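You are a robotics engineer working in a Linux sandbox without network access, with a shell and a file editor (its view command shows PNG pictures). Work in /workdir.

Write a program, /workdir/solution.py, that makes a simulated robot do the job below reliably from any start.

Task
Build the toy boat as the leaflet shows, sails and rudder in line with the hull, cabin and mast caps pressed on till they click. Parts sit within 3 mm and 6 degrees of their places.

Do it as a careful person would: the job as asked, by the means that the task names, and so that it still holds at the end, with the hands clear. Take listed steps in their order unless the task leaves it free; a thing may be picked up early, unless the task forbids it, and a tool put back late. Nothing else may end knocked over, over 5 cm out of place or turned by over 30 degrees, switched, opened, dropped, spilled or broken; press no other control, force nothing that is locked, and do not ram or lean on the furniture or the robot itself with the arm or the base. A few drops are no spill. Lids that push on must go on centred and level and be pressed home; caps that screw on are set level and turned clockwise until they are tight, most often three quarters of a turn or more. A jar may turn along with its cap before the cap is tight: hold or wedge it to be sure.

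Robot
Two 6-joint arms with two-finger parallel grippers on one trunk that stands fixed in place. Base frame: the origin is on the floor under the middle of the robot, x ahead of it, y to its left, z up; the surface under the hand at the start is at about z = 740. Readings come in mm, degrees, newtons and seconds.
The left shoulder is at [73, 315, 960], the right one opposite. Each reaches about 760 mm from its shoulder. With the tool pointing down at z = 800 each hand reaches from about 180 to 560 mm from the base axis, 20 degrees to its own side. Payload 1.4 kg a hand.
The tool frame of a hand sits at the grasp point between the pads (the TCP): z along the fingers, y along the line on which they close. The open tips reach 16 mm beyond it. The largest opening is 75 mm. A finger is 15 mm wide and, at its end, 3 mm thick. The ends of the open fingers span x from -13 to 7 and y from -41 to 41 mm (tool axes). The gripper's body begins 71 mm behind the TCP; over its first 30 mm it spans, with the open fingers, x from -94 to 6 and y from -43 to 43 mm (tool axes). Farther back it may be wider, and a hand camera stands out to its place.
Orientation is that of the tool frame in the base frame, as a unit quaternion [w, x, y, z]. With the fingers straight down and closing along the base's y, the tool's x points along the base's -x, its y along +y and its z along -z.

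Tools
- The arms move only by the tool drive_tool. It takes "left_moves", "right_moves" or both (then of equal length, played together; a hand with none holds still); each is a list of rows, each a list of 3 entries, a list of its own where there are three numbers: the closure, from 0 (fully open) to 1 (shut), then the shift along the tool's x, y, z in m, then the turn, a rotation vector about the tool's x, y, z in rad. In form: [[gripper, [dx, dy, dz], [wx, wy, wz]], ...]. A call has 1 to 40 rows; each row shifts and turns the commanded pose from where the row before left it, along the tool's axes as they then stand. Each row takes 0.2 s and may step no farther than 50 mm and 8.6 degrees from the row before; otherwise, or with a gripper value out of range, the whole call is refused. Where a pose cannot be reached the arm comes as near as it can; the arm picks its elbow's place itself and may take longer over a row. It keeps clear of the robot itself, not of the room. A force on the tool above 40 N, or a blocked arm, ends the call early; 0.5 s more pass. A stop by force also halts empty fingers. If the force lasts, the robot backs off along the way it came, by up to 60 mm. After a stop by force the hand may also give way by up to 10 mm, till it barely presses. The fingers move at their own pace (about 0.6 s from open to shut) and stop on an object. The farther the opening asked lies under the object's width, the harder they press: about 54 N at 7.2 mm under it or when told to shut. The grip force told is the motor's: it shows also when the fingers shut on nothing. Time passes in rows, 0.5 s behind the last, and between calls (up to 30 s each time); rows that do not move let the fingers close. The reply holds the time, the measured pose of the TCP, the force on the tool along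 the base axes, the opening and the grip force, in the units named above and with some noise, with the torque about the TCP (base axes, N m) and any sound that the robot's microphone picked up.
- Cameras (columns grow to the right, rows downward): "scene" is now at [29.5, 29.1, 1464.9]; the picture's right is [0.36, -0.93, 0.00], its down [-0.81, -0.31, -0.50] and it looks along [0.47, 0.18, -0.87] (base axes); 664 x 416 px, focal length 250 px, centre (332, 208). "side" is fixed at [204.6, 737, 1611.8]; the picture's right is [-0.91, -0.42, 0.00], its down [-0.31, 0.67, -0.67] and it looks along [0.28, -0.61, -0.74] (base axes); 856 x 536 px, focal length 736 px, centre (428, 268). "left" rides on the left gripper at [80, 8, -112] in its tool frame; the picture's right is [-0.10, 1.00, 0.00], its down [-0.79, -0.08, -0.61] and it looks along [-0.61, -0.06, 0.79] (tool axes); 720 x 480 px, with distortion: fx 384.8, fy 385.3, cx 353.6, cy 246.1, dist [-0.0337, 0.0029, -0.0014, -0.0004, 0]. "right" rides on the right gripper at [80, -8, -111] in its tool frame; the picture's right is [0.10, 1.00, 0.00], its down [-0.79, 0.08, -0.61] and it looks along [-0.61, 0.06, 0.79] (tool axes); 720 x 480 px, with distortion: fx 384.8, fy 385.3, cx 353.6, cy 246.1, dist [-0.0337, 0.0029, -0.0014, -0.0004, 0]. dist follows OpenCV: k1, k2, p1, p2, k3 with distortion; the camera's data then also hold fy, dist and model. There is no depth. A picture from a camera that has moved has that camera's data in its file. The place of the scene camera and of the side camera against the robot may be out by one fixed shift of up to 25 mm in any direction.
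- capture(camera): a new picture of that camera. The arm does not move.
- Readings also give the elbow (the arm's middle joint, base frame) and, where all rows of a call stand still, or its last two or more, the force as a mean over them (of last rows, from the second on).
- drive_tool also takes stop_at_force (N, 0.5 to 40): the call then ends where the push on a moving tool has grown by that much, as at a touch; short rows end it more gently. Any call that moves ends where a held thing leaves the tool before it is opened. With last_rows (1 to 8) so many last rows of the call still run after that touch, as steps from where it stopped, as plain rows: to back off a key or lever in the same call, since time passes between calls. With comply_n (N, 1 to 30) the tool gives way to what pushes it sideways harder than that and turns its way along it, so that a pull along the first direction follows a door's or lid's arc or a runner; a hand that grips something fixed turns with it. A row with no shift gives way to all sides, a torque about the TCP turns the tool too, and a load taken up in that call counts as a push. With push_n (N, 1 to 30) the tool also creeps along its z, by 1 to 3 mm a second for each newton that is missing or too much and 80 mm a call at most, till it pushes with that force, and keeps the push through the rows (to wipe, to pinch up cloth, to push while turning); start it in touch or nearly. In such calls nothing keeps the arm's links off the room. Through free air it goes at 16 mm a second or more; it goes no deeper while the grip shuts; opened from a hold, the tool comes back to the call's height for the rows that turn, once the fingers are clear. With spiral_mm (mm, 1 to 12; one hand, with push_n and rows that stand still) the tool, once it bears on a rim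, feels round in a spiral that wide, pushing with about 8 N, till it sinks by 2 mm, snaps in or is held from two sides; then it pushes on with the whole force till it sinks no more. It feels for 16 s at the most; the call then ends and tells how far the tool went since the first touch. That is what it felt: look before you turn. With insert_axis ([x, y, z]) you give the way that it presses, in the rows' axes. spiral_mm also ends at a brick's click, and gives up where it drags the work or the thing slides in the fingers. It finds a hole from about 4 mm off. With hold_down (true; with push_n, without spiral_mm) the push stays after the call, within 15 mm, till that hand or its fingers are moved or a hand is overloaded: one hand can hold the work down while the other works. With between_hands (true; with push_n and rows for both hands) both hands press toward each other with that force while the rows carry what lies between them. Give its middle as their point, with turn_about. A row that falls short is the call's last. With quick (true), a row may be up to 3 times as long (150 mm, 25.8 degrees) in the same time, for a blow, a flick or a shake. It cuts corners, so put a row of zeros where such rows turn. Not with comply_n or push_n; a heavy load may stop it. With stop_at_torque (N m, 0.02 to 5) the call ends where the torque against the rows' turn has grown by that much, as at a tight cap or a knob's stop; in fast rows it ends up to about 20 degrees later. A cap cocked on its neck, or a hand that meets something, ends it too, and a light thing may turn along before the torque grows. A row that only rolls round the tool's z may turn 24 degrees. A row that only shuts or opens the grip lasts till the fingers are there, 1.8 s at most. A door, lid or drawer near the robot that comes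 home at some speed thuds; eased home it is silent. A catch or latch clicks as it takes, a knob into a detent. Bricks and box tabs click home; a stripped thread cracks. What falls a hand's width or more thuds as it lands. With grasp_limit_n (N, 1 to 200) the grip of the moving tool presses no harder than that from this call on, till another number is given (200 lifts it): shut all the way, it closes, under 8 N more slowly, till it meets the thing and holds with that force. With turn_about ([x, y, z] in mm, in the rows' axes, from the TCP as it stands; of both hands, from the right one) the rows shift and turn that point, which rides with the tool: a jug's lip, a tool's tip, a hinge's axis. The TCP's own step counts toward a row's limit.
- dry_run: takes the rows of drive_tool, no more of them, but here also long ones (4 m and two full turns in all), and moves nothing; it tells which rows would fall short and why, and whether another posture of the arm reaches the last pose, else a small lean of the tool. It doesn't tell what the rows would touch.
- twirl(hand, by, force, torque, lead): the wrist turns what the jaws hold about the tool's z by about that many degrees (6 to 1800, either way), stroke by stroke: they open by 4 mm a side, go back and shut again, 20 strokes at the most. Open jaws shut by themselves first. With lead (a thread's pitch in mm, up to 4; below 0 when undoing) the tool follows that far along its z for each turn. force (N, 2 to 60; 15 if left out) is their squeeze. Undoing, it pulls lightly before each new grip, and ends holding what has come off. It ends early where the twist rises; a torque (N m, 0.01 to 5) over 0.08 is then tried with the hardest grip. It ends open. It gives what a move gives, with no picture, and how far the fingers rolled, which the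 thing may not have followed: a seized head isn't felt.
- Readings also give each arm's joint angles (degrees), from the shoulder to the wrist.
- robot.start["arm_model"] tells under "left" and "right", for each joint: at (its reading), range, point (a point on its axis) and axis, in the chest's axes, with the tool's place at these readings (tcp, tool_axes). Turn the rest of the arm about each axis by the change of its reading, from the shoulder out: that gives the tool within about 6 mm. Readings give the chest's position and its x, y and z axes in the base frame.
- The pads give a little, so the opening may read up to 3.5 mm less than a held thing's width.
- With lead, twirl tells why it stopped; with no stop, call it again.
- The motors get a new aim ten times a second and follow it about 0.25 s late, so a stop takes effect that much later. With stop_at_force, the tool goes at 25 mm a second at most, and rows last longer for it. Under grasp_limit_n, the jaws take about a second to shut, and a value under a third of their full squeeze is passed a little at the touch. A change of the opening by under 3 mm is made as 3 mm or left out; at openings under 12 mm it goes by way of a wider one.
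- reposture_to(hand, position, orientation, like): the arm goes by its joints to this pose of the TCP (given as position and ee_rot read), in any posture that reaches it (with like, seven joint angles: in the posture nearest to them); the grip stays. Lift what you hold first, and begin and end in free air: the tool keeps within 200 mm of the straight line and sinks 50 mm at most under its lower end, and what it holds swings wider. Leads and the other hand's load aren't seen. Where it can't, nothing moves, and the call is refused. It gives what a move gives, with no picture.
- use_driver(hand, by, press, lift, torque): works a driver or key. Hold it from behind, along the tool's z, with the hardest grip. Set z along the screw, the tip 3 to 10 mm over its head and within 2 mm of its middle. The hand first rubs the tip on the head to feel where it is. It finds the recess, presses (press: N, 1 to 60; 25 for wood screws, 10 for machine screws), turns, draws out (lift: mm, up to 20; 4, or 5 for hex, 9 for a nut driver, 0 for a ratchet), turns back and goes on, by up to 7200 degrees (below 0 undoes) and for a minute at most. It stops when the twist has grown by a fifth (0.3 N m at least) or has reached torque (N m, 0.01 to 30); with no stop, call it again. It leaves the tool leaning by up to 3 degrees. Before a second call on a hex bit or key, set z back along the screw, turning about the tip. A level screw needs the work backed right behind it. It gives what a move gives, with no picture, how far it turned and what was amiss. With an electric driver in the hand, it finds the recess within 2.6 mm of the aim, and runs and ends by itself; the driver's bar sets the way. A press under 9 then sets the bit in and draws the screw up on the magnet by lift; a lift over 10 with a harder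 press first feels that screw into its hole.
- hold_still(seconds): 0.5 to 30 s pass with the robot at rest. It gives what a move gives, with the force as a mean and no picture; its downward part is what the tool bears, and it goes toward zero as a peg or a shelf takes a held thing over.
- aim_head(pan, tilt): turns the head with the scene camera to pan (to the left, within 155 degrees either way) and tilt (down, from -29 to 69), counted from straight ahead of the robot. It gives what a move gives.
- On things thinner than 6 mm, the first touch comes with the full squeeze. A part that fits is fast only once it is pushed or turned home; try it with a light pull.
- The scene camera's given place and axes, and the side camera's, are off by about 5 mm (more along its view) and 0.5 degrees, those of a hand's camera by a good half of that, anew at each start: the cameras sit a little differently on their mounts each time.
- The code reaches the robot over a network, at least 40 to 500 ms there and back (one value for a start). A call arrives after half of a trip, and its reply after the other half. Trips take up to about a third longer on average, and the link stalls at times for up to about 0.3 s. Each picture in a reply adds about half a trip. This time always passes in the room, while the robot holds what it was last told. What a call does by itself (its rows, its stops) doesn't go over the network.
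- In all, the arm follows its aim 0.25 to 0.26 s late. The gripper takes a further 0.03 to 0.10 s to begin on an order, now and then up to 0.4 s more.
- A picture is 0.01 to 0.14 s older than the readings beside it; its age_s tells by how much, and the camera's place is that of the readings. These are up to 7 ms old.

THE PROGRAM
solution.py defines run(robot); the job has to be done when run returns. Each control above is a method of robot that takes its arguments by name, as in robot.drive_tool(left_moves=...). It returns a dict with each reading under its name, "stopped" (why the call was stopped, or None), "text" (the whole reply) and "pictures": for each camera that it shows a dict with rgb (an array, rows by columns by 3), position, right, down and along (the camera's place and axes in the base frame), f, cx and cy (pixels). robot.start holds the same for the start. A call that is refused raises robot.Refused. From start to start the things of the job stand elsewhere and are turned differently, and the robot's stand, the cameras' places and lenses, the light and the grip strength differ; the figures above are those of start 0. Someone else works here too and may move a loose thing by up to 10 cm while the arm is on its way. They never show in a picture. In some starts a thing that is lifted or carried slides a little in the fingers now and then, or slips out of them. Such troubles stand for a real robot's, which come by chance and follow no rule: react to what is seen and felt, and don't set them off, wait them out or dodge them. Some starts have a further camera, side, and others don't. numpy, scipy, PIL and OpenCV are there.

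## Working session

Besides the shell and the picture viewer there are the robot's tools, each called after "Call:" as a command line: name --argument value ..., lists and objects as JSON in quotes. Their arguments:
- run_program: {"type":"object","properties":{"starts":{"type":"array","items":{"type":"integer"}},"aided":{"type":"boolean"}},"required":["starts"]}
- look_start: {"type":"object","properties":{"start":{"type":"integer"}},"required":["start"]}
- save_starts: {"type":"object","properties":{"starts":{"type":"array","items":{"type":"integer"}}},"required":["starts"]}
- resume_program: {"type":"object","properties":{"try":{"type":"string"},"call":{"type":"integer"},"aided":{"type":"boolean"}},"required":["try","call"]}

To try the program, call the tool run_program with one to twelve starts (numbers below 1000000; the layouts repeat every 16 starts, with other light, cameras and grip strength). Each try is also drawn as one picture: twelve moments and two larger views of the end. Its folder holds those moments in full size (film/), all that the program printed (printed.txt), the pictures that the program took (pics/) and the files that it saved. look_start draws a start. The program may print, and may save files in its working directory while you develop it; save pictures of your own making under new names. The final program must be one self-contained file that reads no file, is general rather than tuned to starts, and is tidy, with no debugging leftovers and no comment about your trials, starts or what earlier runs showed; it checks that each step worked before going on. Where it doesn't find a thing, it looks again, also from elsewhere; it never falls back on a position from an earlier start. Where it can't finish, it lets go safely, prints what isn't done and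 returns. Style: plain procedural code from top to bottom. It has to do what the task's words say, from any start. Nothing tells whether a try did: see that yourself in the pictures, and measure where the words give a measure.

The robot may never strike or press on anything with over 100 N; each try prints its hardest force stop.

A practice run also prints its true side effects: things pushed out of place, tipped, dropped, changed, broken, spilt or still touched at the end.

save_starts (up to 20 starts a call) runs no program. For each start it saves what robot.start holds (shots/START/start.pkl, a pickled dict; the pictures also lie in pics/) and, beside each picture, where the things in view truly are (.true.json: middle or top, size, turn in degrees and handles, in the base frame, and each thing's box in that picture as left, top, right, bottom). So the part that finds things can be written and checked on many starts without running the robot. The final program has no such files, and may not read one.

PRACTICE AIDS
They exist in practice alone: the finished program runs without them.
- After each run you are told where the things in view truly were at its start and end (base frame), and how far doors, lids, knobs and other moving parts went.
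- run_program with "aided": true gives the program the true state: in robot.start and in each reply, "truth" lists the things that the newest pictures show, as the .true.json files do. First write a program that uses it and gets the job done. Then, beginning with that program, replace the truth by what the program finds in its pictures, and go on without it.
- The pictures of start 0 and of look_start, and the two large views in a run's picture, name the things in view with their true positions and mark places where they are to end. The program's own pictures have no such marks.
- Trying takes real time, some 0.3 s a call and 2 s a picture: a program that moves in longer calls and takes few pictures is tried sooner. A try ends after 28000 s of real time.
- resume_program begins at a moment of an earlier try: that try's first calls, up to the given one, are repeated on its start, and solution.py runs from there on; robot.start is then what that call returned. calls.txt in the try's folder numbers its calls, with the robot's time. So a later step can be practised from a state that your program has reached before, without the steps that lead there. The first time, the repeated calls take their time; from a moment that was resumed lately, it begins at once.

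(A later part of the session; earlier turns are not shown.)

Call:
run_program --starts '[531,529,530,532,534,535,536,537,539,541,543,554]' --aided true

```text
start 531: the program ran to its end; ended at 881 s after 573 calls; force stops 0; side effects: none; picture: runs/061_start531/film.png
truly, at the start (base frame, mm): boat hull middle [440.0, 220.0, 773.0], turned 38.0 degrees; ballast weight middle [493.0, -80.0, 756.0], turned -23.0 degrees; life ring middle [379.0, -58.0, 747.0], turned 117.0 degrees; rudder middle [441.0, 410.0, 769.0], turned 56.0 degrees; mast middle [425.0, 563.0, 827.0], turned -124.0 degrees; white sail middle [454.0, 517.0, 831.0], turned -124.0 degrees; mast middle [391.0, 514.0, 827.0], turned -124.0 degrees; red sail middle [495.0, 489.0, 831.0], turned -124.0 degrees; boat cabin middle [589.0, 9.0, 751.0], turned 115.0 degrees; mast cap middle [421.0, -201.0, 750.0], turned -138.0 degrees; mast cap middle [609.0, -132.0, 750.0], turned -158.0 degrees; rigging block middle [439.0, 500.0, 777.0], turned -124.0 degrees
truly, at the end (base frame, mm): boat hull middle [309.0, 37.0, 773.0], turned -106.0 degrees; ballast weight middle [304.0, 18.0, 779.0], turned 2.0 degrees; life ring middle [332.0, 116.0, 788.0], turned 86.0 degrees; rudder middle [349.0, 176.0, 771.0], turned -106.0 degrees; mast middle [319.0, 73.0, 855.0], turned 172.0 degrees; white sail middle [331.0, 114.0, 858.0], turned -106.0 degrees; mast middle [291.0, -33.0, 855.0], turned 157.0 degrees; red sail middle [303.0, 7.0, 858.0], turned -108.0 degrees; boat cabin middle [304.0, 18.0, 791.0], turned 75.0 degrees; mast cap middle [320.0, 76.0, 930.0], turned -142.0 degrees; mast cap middle [293.0, -30.0, 930.0], turned -129.0 degrees; rigging block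 middle [439.0, 500.0, 777.0], turned -124.0 degrees
DONE 14 573

start 529: the program ran to its end; ended at 1017 s after 692 calls; force stops 0; side effects: none; picture: runs/061_start529/film.png
truly, at the start (base frame, mm): boat hull middle [453.0, 102.0, 773.0], turned -12.0 degrees; ballast weight middle [683.0, -97.0, 756.0], turned 103.0 degrees; life ring middle [528.0, -118.0, 747.0], turned 29.0 degrees; rudder middle [544.0, 262.0, 769.0], turned 89.0 degrees; mast middle [447.0, 382.0, 827.0], turned -91.0 degrees; white sail middle [496.0, 359.0, 831.0], turned -91.0 degrees; mast middle [445.0, 322.0, 827.0], turned -91.0 degrees; red sail middle [546.0, 357.0, 831.0], turned -91.0 degrees; boat cabin middle [640.0, -33.0, 751.0], turned -69.0 degrees; mast cap middle [540.0, -27.0, 750.0], turned 151.0 degrees; mast cap middle [654.0, -364.0, 750.0], turned -161.0 degrees; rigging block middle [493.0, 336.0, 777.0], turned -91.0 degrees
truly, at the end (base frame, mm): boat hull middle [313.0, 60.0, 773.0], turned -90.0 degrees; ballast weight middle [314.0, 40.0, 778.0], turned 145.0 degrees; life ring middle [314.0, 142.0, 788.0], turned 89.0 degrees; rudder middle [313.0, 204.0, 771.0], turned -90.0 degrees; mast middle [314.0, 97.0, 855.0], turned -126.0 degrees; white sail middle [313.0, 139.0, 858.0], turned -89.0 degrees; mast middle [313.0, -13.0, 855.0], turned -140.0 degrees; red sail middle [312.0, 29.0, 858.0], turned -89.0 degrees; boat cabin middle [313.0, 40.0, 791.0], turned 90.0 degrees; mast cap middle [312.0, -10.0, 930.0], turned 151.0 degrees; mast cap middle [314.0, 100.0, 930.0], turned -98.0 degrees; rigging block middle [493.0, 336.0, 777.0], turned -91.0 degrees
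DONE 14 692

start 530: the program ran to its end; ended at 831 s after 620 calls; force stops 0; side effects: none; picture: runs/061_start530/film.png
truly, at the start (base frame, mm): boat hull middle [530.0, 24.0, 773.0], turned 146.0 degrees; ballast weight middle [323.0, -77.0, 756.0], turned -56.0 degrees; life ring middle [311.0, -247.0, 747.0], turned -121.0 degrees; rudder middle [547.0, 207.0, 769.0], turned 58.0 degrees; mast middle [524.0, 360.0, 827.0], turned -122.0 degrees; white sail middle [555.0, 315.0, 831.0], turned -122.0 degrees; mast middle [492.0, 309.0, 827.0], turned -122.0 degrees; red sail middle [597.0, 288.0, 831.0], turned -122.0 degrees; boat cabin middle [506.0, -249.0, 751.0], turned 126.0 degrees; mast cap middle [566.0, -255.0, 750.0], turned 94.0 degrees; mast cap middle [516.0, -131.0, 750.0], turned 157.0 degrees; rigging block middle [540.0, 297.0, 777.0], turned -122.0 degrees
truly, at the end (base frame, mm): boat hull middle [348.0, 98.0, 773.0], turned -66.0 degrees; ballast weight middle [356.0, 79.0, 779.0], turned -61.0 degrees; life ring middle [314.0, 174.0, 788.0], turned -112.0 degrees; rudder middle [290.0, 231.0, 771.0], turned -68.0 degrees; mast middle [333.0, 132.0, 855.0], turned -174.0 degrees; white sail middle [317.0, 171.0, 858.0], turned -68.0 degrees; mast middle [377.0, 31.0, 855.0], turned -160.0 degrees; red sail middle [363.0, 71.0, 858.0], turned -70.0 degrees; boat cabin middle [356.0, 79.0, 791.0], turned 114.0 degrees; mast cap middle [332.0, 135.0, 930.0], turned 162.0 degrees; mast cap middle [376.0, 35.0, 930.0], turned -166.0 degrees
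DONE 14 620

start 532: the program ran to its end; ended at 746 s after 552 calls; force stops 0; side effects: none; picture: runs/061_start532/film.png
truly, at the start (base frame, mm): boat hull middle [579.0, -14.0, 773.0], turned 7.0 degrees; ballast weight middle [334.0, -126.0, 756.0], turned -1.0 degrees; life ring middle [568.0, -459.0, 747.0], turned 172.0 degrees; rudder middle [606.0, 127.0, 769.0], turned 106.0 degrees; mast middle [478.0, 212.0, 827.0], turned -74.0 degrees; white sail middle [532.0, 204.0, 831.0], turned -74.0 degrees; mast middle [494.0, 154.0, 827.0], turned -74.0 degrees; red sail middle [580.0, 218.0, 831.0], turned -74.0 degrees; boat cabin middle [552.0, -189.0, 751.0], turned 0.0 degrees; mast cap middle [445.0, -159.0, 750.0], turned -64.0 degrees; mast cap middle [537.0, -360.0, 750.0], turned -171.0 degrees; rigging block middle [536.0, 182.0, 777.0], turned -74.0 degrees
truly, at the end (base frame, mm): boat hull middle [305.0, 76.0, 773.0], turned -105.0 degrees; ballast weight middle [300.0, 57.0, 779.0], turned 13.0 degrees; life ring middle [327.0, 155.0, 788.0], turned -92.0 degrees; rudder middle [344.0, 216.0, 771.0], turned -105.0 degrees; mast middle [315.0, 112.0, 855.0], turned -51.0 degrees; white sail middle [325.0, 152.0, 858.0], turned -104.0 degrees; mast middle [286.0, 6.0, 855.0], turned -135.0 degrees; red sail middle [297.0, 46.0, 858.0], turned -106.0 degrees; boat cabin middle [300.0, 57.0, 791.0], turned 75.0 degrees; mast cap middle [287.0, 9.0, 930.0], turned -30.0 degrees; mast cap middle [316.0, 115.0, 930.0], turned -83.0 degrees
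DONE 14 552

start 534: the program ran to its end; ended at 767 s after 604 calls; force stops 0; side effects: none; picture: runs/061_start534/film.png
truly, at the start (base frame, mm): boat hull middle [539.0, -35.0, 773.0], turned 70.0 degrees; ballast weight middle [364.0, 46.0, 756.0], turned 120.0 degrees; life ring middle [286.0, -319.0, 747.0], turned 16.0 degrees; rudder middle [420.0, 213.0, 769.0], turned 56.0 degrees; mast middle [403.0, 366.0, 827.0], turned -124.0 degrees; white sail middle [432.0, 320.0, 831.0], turned -124.0 degrees; mast middle [370.0, 317.0, 827.0], turned -124.0 degrees; red sail middle [473.0, 292.0, 831.0], turned -124.0 degrees; boat cabin middle [554.0, -362.0, 751.0], turned -59.0 degrees; mast cap middle [547.0, -230.0, 750.0], turned 90.0 degrees; mast cap middle [587.0, -248.0, 750.0], turned -75.0 degrees; rigging block middle [417.0, 302.0, 777.0], turned -124.0 degrees
truly, at the end (base frame, mm): boat hull middle [331.0, -18.0, 773.0], turned -120.0 degrees; ballast weight middle [321.0, -36.0, 779.0], turned -163.0 degrees; life ring middle [372.0, 54.0, 787.0], turned 2.0 degrees; rudder middle [404.0, 107.0, 771.0], turned -120.0 degrees; mast middle [350.0, 14.0, 855.0], turned 165.0 degrees; white sail middle [370.0, 51.0, 858.0], turned -119.0 degrees; mast middle [296.0, -81.0, 855.0], turned -163.0 degrees; red sail middle [317.0, -46.0, 858.0], turned -121.0 degrees; boat cabin middle [321.0, -36.0, 791.0], turned 60.0 degrees; mast cap middle [352.0, 17.0, 930.0], turned 137.0 degrees; mast cap middle [297.0, -79.0, 930.0], turned -31.0 degrees; rigging block middle [417.0, 302.0, 777.0], turned -124.0 degrees
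DONE 14 604

start 535: the program ran to its end; ended at 892 s after 654 calls; force stops 0; side effects: none; picture: runs/061_start535/film.png
truly, at the start (base frame, mm): boat hull middle [387.0, -274.0, 773.0], turned -144.0 degrees; ballast weight middle [531.0, 88.0, 756.0], turned 38.0 degrees; life ring middle [565.0, -8.0, 747.0], turned 125.0 degrees; rudder middle [456.0, 222.0, 769.0], turned 57.0 degrees; mast middle [435.0, 375.0, 827.0], turned -123.0 degrees; white sail middle [465.0, 329.0, 831.0], turned -123.0 degrees; mast middle [403.0, 324.0, 827.0], turned -123.0 degrees; red sail middle [508.0, 302.0, 831.0], turned -123.0 degrees; boat cabin middle [682.0, -317.0, 751.0], turned -3.0 degrees; mast cap middle [468.0, -9.0, 750.0], turned 170.0 degrees; mast cap middle [647.0, -80.0, 750.0], turned 160.0 degrees; rigging block middle [451.0, 311.0, 777.0], turned -123.0 degrees
truly, at the end (base frame, mm): boat hull middle [309.0, 18.0, 773.0], turned -105.0 degrees; ballast weight middle [303.0, -2.0, 779.0], turned -33.0 degrees; life ring middle [330.0, 98.0, 788.0], turned 161.0 degrees; rudder middle [346.0, 158.0, 771.0], turned -105.0 degrees; mast middle [318.0, 55.0, 855.0], turned 172.0 degrees; white sail middle [329.0, 95.0, 858.0], turned -105.0 degrees; mast middle [292.0, -52.0, 855.0], turned -142.0 degrees; red sail middle [303.0, -12.0, 858.0], turned -106.0 degrees; boat cabin middle [304.0, -1.0, 791.0], turned 75.0 degrees; mast cap middle [318.0, 58.0, 930.0], turned -161.0 degrees; mast cap middle [294.0, -49.0, 930.0], turned -178.0 degrees; rigging block middle [451.0, 311.0, 777.0], turned -123.0 degrees
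DONE 14 654

start 536: the program ran to its end; ended at 820 s after 571 calls; force stops 0; side effects: none; picture: runs/061_start536/film.png
truly, at the start (base frame, mm): boat hull middle [609.0, 38.0, 773.0], turned 100.0 degrees; ballast weight middle [488.0, 9.0, 756.0], turned -76.0 degrees; life ring middle [465.0, 207.0, 747.0], turned -139.0 degrees; rudder middle [593.0, 338.0, 769.0], turned 130.0 degrees; mast middle [441.0, 364.0, 827.0], turned -50.0 degrees; white sail middle [494.0, 379.0, 831.0], turned -50.0 degrees; mast middle [480.0, 318.0, 827.0], turned -50.0 degrees; red sail middle [532.0, 411.0, 831.0], turned -50.0 degrees; boat cabin middle [401.0, -224.0, 751.0], turned 29.0 degrees; mast cap middle [544.0, -323.0, 750.0], turned 79.0 degrees; mast cap middle [435.0, 64.0, 750.0], turned 177.0 degrees; rigging block middle [507.0, 360.0, 777.0], turned -50.0 degrees
truly, at the end (base frame, mm): boat hull middle [304.0, 39.0, 773.0], turned -106.0 degrees; ballast weight middle [299.0, 20.0, 779.0], turned -48.0 degrees; life ring middle [326.0, 117.0, 788.0], turned 133.0 degrees; rudder middle [344.0, 179.0, 771.0], turned -106.0 degrees; mast middle [314.0, 75.0, 855.0], turned -110.0 degrees; white sail middle [324.0, 116.0, 858.0], turned -104.0 degrees; mast middle [283.0, -30.0, 855.0], turned -158.0 degrees; red sail middle [294.0, 10.0, 858.0], turned -105.0 degrees; boat cabin middle [298.0, 20.0, 791.0], turned 74.0 degrees; mast cap middle [316.0, 78.0, 930.0], turned 137.0 degrees; mast cap middle [283.0, -26.0, 930.0], turned -140.0 degrees; rigging block middle [507.0, 359.0, 777.0], turned -50.0 degrees
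DONE 14 571

start 537: the program ran to its end; ended at 764 s after 520 calls; force stops 0; side effects: none; picture: runs/061_start537/film.png
truly, at the start (base frame, mm): boat hull middle [532.0, -49.0, 773.0], turned -91.0 degrees; ballast weight middle [416.0, 111.0, 756.0], turned -176.0 degrees; life ring middle [584.0, -238.0, 747.0], turned -174.0 degrees; rudder middle [403.0, 187.0, 769.0], turned 57.0 degrees; mast middle [384.0, 340.0, 827.0], turned -123.0 degrees; white sail middle [414.0, 294.0, 831.0], turned -123.0 degrees; mast middle [351.0, 289.0, 827.0], turned -123.0 degrees; red sail middle [456.0, 266.0, 831.0], turned -123.0 degrees; boat cabin middle [501.0, -297.0, 751.0], turned -170.0 degrees; mast cap middle [670.0, 19.0, 750.0], turned -179.0 degrees; mast cap middle [315.0, 50.0, 750.0], turned 161.0 degrees; rigging block middle [399.0, 276.0, 777.0], turned -123.0 degrees
truly, at the end (base frame, mm): boat hull middle [314.0, 2.0, 773.0], turned -75.0 degrees; ballast weight middle [319.0, -18.0, 779.0], turned 169.0 degrees; life ring middle [293.0, 82.0, 788.0], turned 141.0 degrees; rudder middle [277.0, 142.0, 771.0], turned -74.0 degrees; mast middle [305.0, 38.0, 855.0], turned -179.0 degrees; white sail middle [294.0, 79.0, 858.0], turned -75.0 degrees; mast middle [334.0, -68.0, 855.0], turned -143.0 degrees; red sail middle [325.0, -27.0, 858.0], turned -77.0 degrees; boat cabin middle [319.0, -17.0, 791.0], turned -75.0 degrees; mast cap middle [304.0, 41.0, 930.0], turned 178.0 degrees; mast cap middle [334.0, -64.0, 930.0], turned -6.0 degrees; rigging block middle [399.0, 276.0, 777.0], turned -123.0 degrees
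DONE 14 520

start 539: the program ran to its end; ended at 739 s after 591 calls; force stops 0; side effects: none; picture: runs/061_start539/film.png
truly, at the start (base frame, mm): boat hull middle [333.0, 219.0, 773.0], turned -98.0 degrees; ballast weight middle [460.0, 44.0, 756.0], turned -54.0 degrees; life ring middle [563.0, 70.0, 747.0], turned -76.0 degrees; rudder middle [556.0, 530.0, 769.0], turned 123.0 degrees; mast middle [408.0, 575.0, 827.0], turned -57.0 degrees; white sail middle [462.0, 584.0, 831.0], turned -57.0 degrees; mast middle [440.0, 525.0, 827.0], turned -57.0 degrees; red sail middle [504.0, 611.0, 831.0], turned -57.0 degrees; boat cabin middle [587.0, -86.0, 751.0], turned 81.0 degrees; mast cap middle [501.0, 161.0, 750.0], turned -44.0 degrees; mast cap middle [430.0, -38.0, 750.0], turned -164.0 degrees; rigging block middle [472.0, 563.0, 777.0], turned -57.0 degrees
truly, at the end (base frame, mm): boat hull middle [307.0, 43.0, 773.0], turned -105.0 degrees; ballast weight middle [302.0, 24.0, 779.0], turned -41.0 degrees; life ring middle [328.0, 121.0, 788.0], turned -106.0 degrees; rudder middle [345.0, 183.0, 771.0], turned -105.0 degrees; mast middle [316.0, 80.0, 855.0], turned -128.0 degrees; white sail middle [328.0, 120.0, 858.0], turned -106.0 degrees; mast middle [289.0, -27.0, 855.0], turned -144.0 degrees; red sail middle [299.0, 13.0, 858.0], turned -105.0 degrees; boat cabin middle [302.0, 24.0, 791.0], turned 74.0 degrees; mast cap middle [290.0, -24.0, 930.0], turned -36.0 degrees; mast cap middle [316.0, 83.0, 930.0], turned -106.0 degrees; rigging block middle [472.0, 563.0, 777.0], turned -57.0 degrees
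TROUBLE 95 the cabin has been moved
DONE 14 591

start 541: the program ran to its end; ended at 734 s after 609 calls; force stops 0; side effects: none; picture: runs/061_start541/film.png
truly, at the start (base frame, mm): boat hull middle [475.0, 119.0, 773.0], turned 168.0 degrees; ballast weight middle [626.0, 240.0, 756.0], turned 0.0 degrees; life ring middle [599.0, -144.0, 747.0], turned -84.0 degrees; rudder middle [500.0, 359.0, 769.0], turned 101.0 degrees; mast middle [379.0, 455.0, 827.0], turned -79.0 degrees; white sail middle [433.0, 443.0, 831.0], turned -79.0 degrees; mast middle [391.0, 396.0, 827.0], turned -79.0 degrees; red sail middle [482.0, 453.0, 831.0], turned -79.0 degrees; boat cabin middle [499.0, -115.0, 751.0], turned 64.0 degrees; mast cap middle [443.0, -8.0, 750.0], turned 156.0 degrees; mast cap middle [591.0, -42.0, 750.0], turned -24.0 degrees; rigging block middle [435.0, 420.0, 777.0], turned -79.0 degrees
truly, at the end (base frame, mm): boat hull middle [305.0, 42.0, 773.0], turned -106.0 degrees; ballast weight middle [300.0, 22.0, 778.0], turned -72.0 degrees; life ring middle [328.0, 122.0, 788.0], turned -16.0 degrees; rudder middle [345.0, 181.0, 771.0], turned -106.0 degrees; mast middle [315.0, 78.0, 855.0], turned -128.0 degrees; white sail middle [326.0, 118.0, 858.0], turned -105.0 degrees; mast middle [287.0, -28.0, 855.0], turned -143.0 degrees; red sail middle [298.0, 12.0, 858.0], turned -106.0 degrees; boat cabin middle [300.0, 23.0, 791.0], turned 74.0 degrees; mast cap middle [316.0, 81.0, 930.0], turned -159.0 degrees; mast cap middle [289.0, -25.0, 930.0], turned -10.0 degrees; rigging block middle [434.0, 420.0, 777.0], turned -79.0 degrees
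DONE 14 609

start 543: the program ran to its end; ended at 710 s after 587 calls; force stops 0; side effects: none; picture: runs/061_start543/film.png
truly, at the start (base frame, mm): boat hull middle [545.0, 20.0, 773.0], turned 159.0 degrees; ballast weight middle [616.0, -126.0, 756.0], turned -75.0 degrees; life ring middle [446.0, -360.0, 747.0], turned 18.0 degrees; rudder middle [547.0, 229.0, 769.0], turned 84.0 degrees; mast middle [461.0, 357.0, 827.0], turned -96.0 degrees; white sail middle [508.0, 329.0, 831.0], turned -96.0 degrees; mast middle [454.0, 297.0, 827.0], turned -96.0 degrees; red sail middle [557.0, 323.0, 831.0], turned -96.0 degrees; boat cabin middle [262.0, -200.0, 751.0], turned 99.0 degrees; mast cap middle [609.0, -286.0, 750.0], turned -92.0 degrees; mast cap middle [415.0, -105.0, 750.0], turned 110.0 degrees; rigging block middle [503.0, 307.0, 777.0], turned -96.0 degrees
truly, at the end (base frame, mm): boat hull middle [312.0, 40.0, 773.0], turned -90.0 degrees; ballast weight middle [312.0, 20.0, 779.0], turned -31.0 degrees; life ring middle [312.0, 123.0, 788.0], turned 94.0 degrees; rudder middle [311.0, 185.0, 771.0], turned -90.0 degrees; mast middle [311.0, 78.0, 855.0], turned -114.0 degrees; white sail middle [311.0, 120.0, 858.0], turned -90.0 degrees; mast middle [312.0, -32.0, 855.0], turned -136.0 degrees; red sail middle [312.0, 9.0, 858.0], turned -90.0 degrees; boat cabin middle [312.0, 20.0, 791.0], turned 90.0 degrees; mast cap middle [312.0, -29.0, 930.0], turned -48.0 degrees; mast cap middle [310.0, 81.0, 930.0], turned 83.0 degrees
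DONE 14 587

start 554: the program ran to its end; ended at 795 s after 638 calls; force stops 0; side effects: none; picture: runs/061_start554/film.png
truly, at the start (base frame, mm): boat hull middle [410.0, 215.0, 773.0], turned 28.0 degrees; ballast weight middle [610.0, 259.0, 756.0], turned 40.0 degrees; life ring middle [608.0, 53.0, 747.0], turned 141.0 degrees; rudder middle [545.0, 462.0, 769.0], turned 119.0 degrees; mast middle [401.0, 517.0, 827.0], turned -61.0 degrees; white sail middle [455.0, 522.0, 831.0], turned -61.0 degrees; mast middle [430.0, 465.0, 827.0], turned -61.0 degrees; red sail middle [499.0, 546.0, 831.0], turned -61.0 degrees; boat cabin middle [647.0, -60.0, 751.0], turned -38.0 degrees; mast cap middle [428.0, 42.0, 750.0], turned -128.0 degrees; mast cap middle [446.0, -28.0, 750.0], turned 62.0 degrees; rigging block middle [464.0, 501.0, 777.0], turned -61.0 degrees
truly, at the end (base frame, mm): boat hull middle [304.0, 62.0, 773.0], turned -89.0 degrees; ballast weight middle [305.0, 41.0, 779.0], turned -20.0 degrees; life ring middle [303.0, 143.0, 788.0], turned 111.0 degrees; rudder middle [303.0, 207.0, 771.0], turned -90.0 degrees; mast middle [304.0, 99.0, 855.0], turned -125.0 degrees; white sail middle [301.0, 141.0, 858.0], turned -86.0 degrees; mast middle [303.0, -11.0, 855.0], turned -142.0 degrees; red sail middle [303.0, 31.0, 858.0], turned -89.0 degrees; boat cabin middle [304.0, 42.0, 791.0], turned 90.0 degrees; mast cap middle [302.0, -8.0, 930.0], turned 167.0 degrees; mast cap middle [304.0, 102.0, 930.0], turned 108.0 degrees; rigging block middle [464.0, 501.0, 777.0], turned -61.0 degrees
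TROUBLE 493 the mast cap slipped from the fingers
DONE 14 638
```

```bash
cd /workdir && python final.py && cp solution.py old/final_3.py && wc solution.py && grep -n "note(" solution.py | head; awk 'length>120' solution.py | wc -l; python -c "import ast;ast.parse(open('solution.py').read())"; grep -n "truth\|open(\|pickle\|np.save\|imwrite" solution.py | head
```

```text
unused top: set()
2041 lines; longest 147 False
  2040  13717 100974 solution.py
42
576:    """An arm as a chain of frames, with one for each error that lies between its readings and the truth."""
```

```bash
cd /workdir && sed -n 1,330p solution.py
```

```text
"""Builds the toy boat of the leaflet.

All parts are known by their shapes and colours. The shapes are fitted to the pictures, and one joint estimate holds
where the parts are and how far the arms and cameras are from their readings. Each part is picked and put in by sight,
looked at in its seat, and found and fitted anew if it has slipped or sits wrong.
"""

import re

import cv2
import numpy as np
from scipy.spatial.transform import Rotation


class Bag:
    """A plain record."""

    def __init__(self, **fields):
        self.__dict__.update(fields)


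class Trouble(Exception):
    """A step could not be done."""


# ---------------------------------------------------------------- poses (4 x 4, in mm)

UP = np.array([0.0, 0.0, 1.0])


def unit(v):
    v = np.asarray(v, float)
    return v / np.maximum(np.linalg.norm(v, axis=-1, keepdims=True), 1e-9)


def pose(p=(0, 0, 0), R=np.eye(3)):
    T = np.tile(np.eye(4), np.broadcast_shapes(np.shape(p)[:-1], np.shape(R)[:-2]) + (1, 1))
    T[..., :3, 3], T[..., :3, :3] = p, R
    return T


def rot(vector):
    """Rotation matrix of a rotation vector in degrees."""
    return Rotation.from_rotvec(np.radians(vector).reshape(-1, 3)).as_matrix().reshape(np.shape(vector) + (3,))


def rotvec(R):
    return np.degrees(Rotation.from_matrix(R[..., :3, :3]).as_rotvec())


def placed(x, y, z, yaw=0.0):
    return pose((x, y, z), rot((0, 0, yaw)))


def spun(angles):
    return pose(R=rot(np.multiply.outer(angles, UP)))


def inv(T):
    return np.linalg.inv(T)


def apply(T, points):
    """Points carried by a pose, or a set of points carried by each of many poses."""
    return np.asarray(points, float) @ T[..., :3, :3].swapaxes(-1, -2) + (T[:3, 3] if T.ndim == 2 else T[..., None, :3, 3])


def twist(d):
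    d = np.asarray(d, float)
    return pose(d[..., :3], rot(d[..., 3:]))


def untwist(T):
    return np.concatenate([T[..., :3, 3], rotvec(T)], -1)


def yaw_of(T):
    return np.degrees(np.arctan2(T[1, 0] - T[0, 1], T[0, 0] + T[1, 1]))


def tilt_of(T):
    return np.degrees(np.arccos(np.clip(T[2, 2], -1, 1)))


def wrap(angle, period=360.0):
    return (angle + period / 2) % period - period / 2


def grid(*axes):
    return np.stack(np.meshgrid(*axes, indexing="ij"), -1).reshape(-1, len(axes)).astype(float)


def span(limit, step):
    return np.arange(-int(limit / step), int(limit / step) + 1) * step


# ---------------------------------------------------------------- shapes, made of convex solids


def loft(paint, rings, weight=1.0):
    """A convex solid through rings of corners. weight tells how far its outline is trusted."""
    rings = np.asarray(rings, float)
    m, k = rings.shape[:2]
    index = np.arange(m * k).reshape(m, k)
    after = np.roll(index, -1, 1)
    v = rings.reshape(-1, 3)
    quads = np.stack([index[:-1], after[:-1], after[1:], index[1:]], -1).reshape(-1, 4)
    ends = [np.cross(r - r.mean(0), np.roll(r, -1, 0) - r.mean(0)).sum(0) for r in rings[[0, -1]]]
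    normal = unit(np.vstack([np.cross(v[quads[:, 2]] - v[quads[:, 0]], v[quads[:, 3]] - v[quads[:, 1]])] + ends))
    centre = np.vstack([v[quads].mean(1), rings[0].mean(0), rings[-1].mean(0)])
    normal *= np.sign(((centre - v.mean(0)) * normal).sum(1))[:, None]
    n = len(quads)
    side = np.arange(n).reshape(m - 1, k)
    around = np.stack([index, after, np.vstack([np.full(k, n), side]), np.vstack([side, np.full(k, n + 1)])], -1)
    along = np.stack([index[:-1], index[1:], side, np.roll(side, 1, 1)], -1)
    return Bag(paint=paint, weight=weight, v=v, normal=normal, offset=(normal * centre).sum(1),
               reach=(v @ normal.T).max(0), edges=np.vstack([around.reshape(-1, 4), along.reshape(-1, 4)]),
               centre=v.mean(0), radius=np.linalg.norm(v - v.mean(0), axis=1).max())


def turned(paint, profile, x=0.0, y=0.0, weight=1.0, sides=24):
    """An upright round solid; profile lists (radius, height)."""
    a = np.arange(sides) * 2 * np.pi / sides
    grow = 2 / (1 + np.cos(np.pi / sides))
    return loft(paint, [np.c_[x + grow * r * np.cos(a), y + grow * r * np.sin(a), np.full(sides, z)]
                        for r, z in profile], weight)


def hole(radius, z, x=0.0, y=0.0, paint="dark", weight=1.0):
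    return turned(paint, [(radius, z - 0.01), (radius, z + 0.02)], x, y, weight)


def plate(paint, outline, half, weight=1.0):
    """A solid with this (x, z) outline that spans y from -half to half."""
    return loft(paint, [[(x, y, z) for x, z in outline] for y in (-half, half)], weight)


def box(paint, x0, x1, half, z0, z1, weight=1.0):
    return plate(paint, [(x0, z0), (x1, z0), (x1, z1), (x0, z1)], half, weight)


def rod(paint, a, b, radius, weight=1.0):
    """A round bar between two (x, z) points."""
    a, b = np.array([a[0], 0.0, a[1]]), np.array([b[0], 0.0, b[1]])
    t = np.arange(12)[:, None] * np.pi / 6
    ring = radius * (np.cos(t) * [0, 1, 0] + np.sin(t) * np.cross(unit(b - a), [0, 1, 0]))
    return loft(paint, [a + ring, b + ring], weight)


TONES = {  # mean brightness, red-green, green-blue; spread of brightness, of saturation, of hue
    "table": (0.0, 0.005, 0.005, 0.4, 0.025, 0.015),
    "dark": (-1.35, 0.08, 0.06, 0.55, 0.1, 0.06),
    "finger": (-1.0, 0.015, 0.015, 0.55, 0.03, 0.02),
    "wood": (0.0, 0.092, 0.122, 0.42, 0.04, 0.02),
    "brass": (-0.45, 0.13, 0.23, 0.5, 0.085, 0.055),
    "blue": (-1.0, -0.062, -0.135, 0.45, 0.07, 0.035),
    "keel": (-1.2, 0.26, 0.012, 0.45, 0.08, 0.03),
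    "mast": (-0.55, 0.19, 0.148, 0.35, 0.04, 0.024),
    "rudder": (-0.75, 0.2, 0.12, 0.48, 0.055, 0.024),
    "white": (0.15, 0.023, 0.038, 0.35, 0.025, 0.014),
    "red": (-0.7, 0.46, 0.035, 0.35, 0.08, 0.03),
    "green": (-0.38, -0.15, 0.12, 0.38, 0.07, 0.03),
    "orange": (-0.15, 0.28, 0.14, 0.48, 0.085, 0.035),
    "yellow": (-0.1, 0.094, 0.28, 0.42, 0.06, 0.03),
}
PAINT = {name: i for i, name in enumerate(TONES)}
TONE_MEAN = np.array([t[:3] for t in TONES.values()])
TONE_WHITEN = np.array([rot((np.degrees(np.arctan2(t[2], t[1])), 0, 0)) / t[3:] for t in TONES.values()])

TABLE, DECK, SOCKET_TOP = 740.0, 40.0, 66.0
RUDDER_X, BOLLARD_X, AFT_X, WELL_X, FORE_X = -137.0, -82.0, -35.0, 20.0, 75.0


def hull_shape():
    half = np.array([(-150, 32), (-120, 39), (-70, 44.5), (-10, 46), (40, 43.5), (80, 36), (115, 23), (150, 2.2)])
    xy = np.vstack([half, half[::-1] * [1, -1]])

    def ring(z, stern=-150, bow=150, beam=1.0):
        return np.c_[stern + (xy[:, 0] + 150) / 300 * (bow - stern), xy[:, 1] * beam, np.full(len(xy), z)]

    waterline = ring(12, -147, 134, 0.88)
    shape = [loft("wood", [ring(DECK - 4), ring(DECK)]), loft("blue", [waterline, ring(DECK - 4)], 0.2),
             loft("keel", [ring(0, -146, 124, 0.74), waterline], 0.2), hole(3.3, DECK, RUDDER_X),
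             turned("brass", [(4.95, DECK), (4.95, 57.5), (4.1, 58.3)], BOLLARD_X)]
    for x in (AFT_X, FORE_X):
        shape += [turned("brass", [(9.95, DECK), (9.95, SOCKET_TOP - 0.8), (9.1, SOCKET_TOP)], x),
                  hole(5.25, SOCKET_TOP, x)]
    shape += [box("wood", WELL_X + x - 2, WELL_X + x + 2, 17, DECK, DECK + 5.5, 0) for x in (-20, 20)]
    return shape + [hole(12.5, DECK, WELL_X, paint="blue", weight=0.3)]


HULL = hull_shape()
BLOCK_TOP = 38.0
BLOCK = [box("wood", -78.2, 78.2, 72.6, 0, BLOCK_TOP)]
BALLAST = [turned("brass", [(11, 0), (11.8, 0.8), (11.8, 32), (11, 32.8)])]
CAP = [turned("yellow", [(9, 0), (9, 14.9), (6.6, 18.7), (4, 20)]), turned("dark", [(3.2, -0.02), (3.2, 0)])]
RING = [turned("orange", [(13.4 + 7.4 * np.cos(a), 7.4 + 7.4 * np.sin(a)) for a in np.radians(range(-90, 91, 30))])]
MAST = [turned("mast", [(4.85, 0), (4.85, 140.4)]), turned("brass", [(2.9, 140.4), (2.9, 149), (2, 150)])]
RUDDER = [box("rudder", -39, 11, 5.8, 0, 15.4), rod("rudder", (11, 10.3), (29, 10.3), 3.1),
          plate("rudder", [(-20, 0), (-38, 0), (-46, -34), (-22, -34)], 2.2),
          turned("brass", [(2, -20), (2.9, -19), (2.9, 0)])]
CABIN = [box("white", -25, 25, 20.7, 0, 17.3),
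         loft("green", [[(x * (25.7 - e), y * (21.5 - e), z) for x, y in ((-1, -1), (1, -1), (1, 1), (-1, 1))]
                        for e, z in ((0, 17.3), (0, 20.6), (1.2, 21.8))])]
CABIN += [plate("dark", [(x + 3.7 * np.cos(a), 9.2 + 3.7 * np.sin(a)) for a in np.radians(range(0, 360, 30))], 21.1, 0.5)
          for x in (-13, 0, 13)]


def sail_shape(paint):
    return [turned("wood", [(8.1, 0), (8.1, 107.2), (7.3, 108)]), hole(5.45, 108), rod("wood", (-7, 4), (-90, 4), 2.3),
            rod("wood", (-7, 89.7), (-53, 106.9), 2.1), plate(paint, [(-7, 4), (-89, 4), (-51.4, 106.3), (-7, 89.7)], 0.5)]


def finger_shape(sign, carries_bar):
    """One finger in the tool's axes, with its pad in the plane y = 0."""
    cuts = [(16.5, 5.7, -4.8, 0.1, 2.8), (3.9, 5.8, -16.9, 0.1, 5.1), (-8, 5.9, -27, 0.7, 7.2), (-45.7, 6.2, -61.4, 3.1, 21.9),
            (-66, 6.2, -80, 3.1, 21.9)]
    rings = [[(near, sign * inner, z), (near, sign * outer, z), (far, sign * max(inner + 1, 1.4 + 0.3 * outer), z),
              (far, sign * inner, z)] for z, near, far, inner, outer in cuts]
    shape = [loft("finger", rings[i:i + 2], float(i < 3)) for i in range(4)]
    if carries_bar:
        shape.append(loft("finger", [[(7, -sign * 36, z), (7, sign * 22, z), (-20, sign * 22, z), (-20, -sign * 36, z)]
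                                     for z in (-58, -72)], 0))
    return shape


PALM = [box("finger", -94, 7, 43, -101, -69, 0), turned("finger", [(34, -200), (34, -101)], -44, weight=0, sides=8)]
CAMERA = [plate("finger", [(90.3, -103.6), (69.7, -119.4), (84.3, -138.4), (104.9, -122.6)], 22, 0),
          box("finger", -10, 75, 13, -133, -118, 0)]
WRIST = [box("finger", -42, 42, 46, -105, 42, 0)]
FOREARM = [plate("white", [(-45, -45), (40, -45), (245, 20), (245, 102), (20, 102), (-45, 45)], 48, 0)]
UPPER_ARM = [box("white", -48, 48, 55, -110, 264, 0)]
ROOM = [box("table", 738, 1500, 1500, TABLE, 2000, 0), box("table", -500, 175, 1500, 0, 930, 0),
        box("table", -100, 95, 95, 0, 1600, 0)]


# ---------------------------------------------------------------- frames, and how well they are known

BELIEF = Bag(frames=[], cover=np.zeros((0, 0)))


def frame(T, parent=None, shape=None, name=""):
    """A pose relative to a parent, which may carry a shape. Pictures correct it once it is loosened."""
    return Bag(T=T.copy(), parent=parent, shape=shape, name=name, slots=None, pivot=np.eye(4))


def stir(f, mm, degrees):
    """A frame may have moved by about so much, along and about the axes of its pivot."""
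    BELIEF.cover[f.slots, f.slots] += np.r_[np.broadcast_to(mm, 3), np.broadcast_to(degrees, 3)] ** 2.0


def fade(f, share):
    BELIEF.cover[f.slots] *= share
    BELIEF.cover[:, f.slots] *= share


def loosen(f, mm, degrees, pivot=np.eye(4)):
    """Forget what was known of a frame, but that it is within about so much of where it is now, in the pivot's axes."""
    if f.slots is None:
        f.slots = len(BELIEF.cover) + np.arange(6)
        BELIEF.frames.append(f)
        BELIEF.cover = np.pad(BELIEF.cover, (0, 6))
    f.pivot = pivot
    fade(f, 0)
    stir(f, mm, degrees)
    return f


def remember():
    return [(f.T, f.pivot) for f in BELIEF.frames], BELIEF.cover.copy()


def recall(memory):
    for f, entry in zip(BELIEF.frames, memory[0]):
        f.T, f.pivot = entry
    n = len(memory[1])
    BELIEF.cover[:n], BELIEF.cover[:, :n] = 0, 0
    BELIEF.cover[:n, :n] = memory[1]


def world(f):
    return f.T if f.parent is None else world(f.parent) @ f.T


def lineage(f):
    return [] if f is None else [f] + lineage(f.parent)


def root_of(f):
    return lineage(f)[-1]


def correct(poses, error):
    for f, (T, pivot), move in zip(BELIEF.frames, poses, twist(error.reshape(-1, 6))):
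        f.T = T @ pivot @ move @ inv(pivot)


def influence(f, other):
    """How the errors of all frames shift and turn a frame against another one, in the frame's own axes."""
    G, back = np.zeros((6, len(BELIEF.cover))), inv(world(f))
    for sign, chain in ((1, lineage(f)), (-1, lineage(other))):
        for link in chain:
            if link.slots is not None:
                T = back @ world(link) @ link.pivot
                G[:3, link.slots[:3]] += sign * T[:3, :3]
                G[3:, link.slots[3:]] += sign * T[:3, :3]
                G[:3, link.slots[3:]] += sign * np.radians(np.cross(T[:3, 3], T[:3, :3].T)).T
    return G


def spread(f, other=None):
    """The covariance of a frame's place (mm) and turn (degrees) against another one, in its own axes."""
    G = influence(f, other)
    return G @ BELIEF.cover @ G.T


def doubt(f, other=None):
    return np.sqrt(np.maximum(np.diag(spread(f, other)), 0))


# ---------------------------------------------------------------- fitting shapes to pictures

MODEL_ERROR = np.array([0.12, 0.12, 0.15, 0.12, 0.12, 0.12])
EDGE_BIAS = 0.7  # pixels by which blur and shade may widen or narrow a whole outline


def to_pixels(view, xy):
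    """From points on the camera's plane z = 1 to pixels, with the lens's distortion."""
    k1, k2, p1, p2, k3 = view.dist
    x, y = xy[..., 0], xy[..., 1]
```

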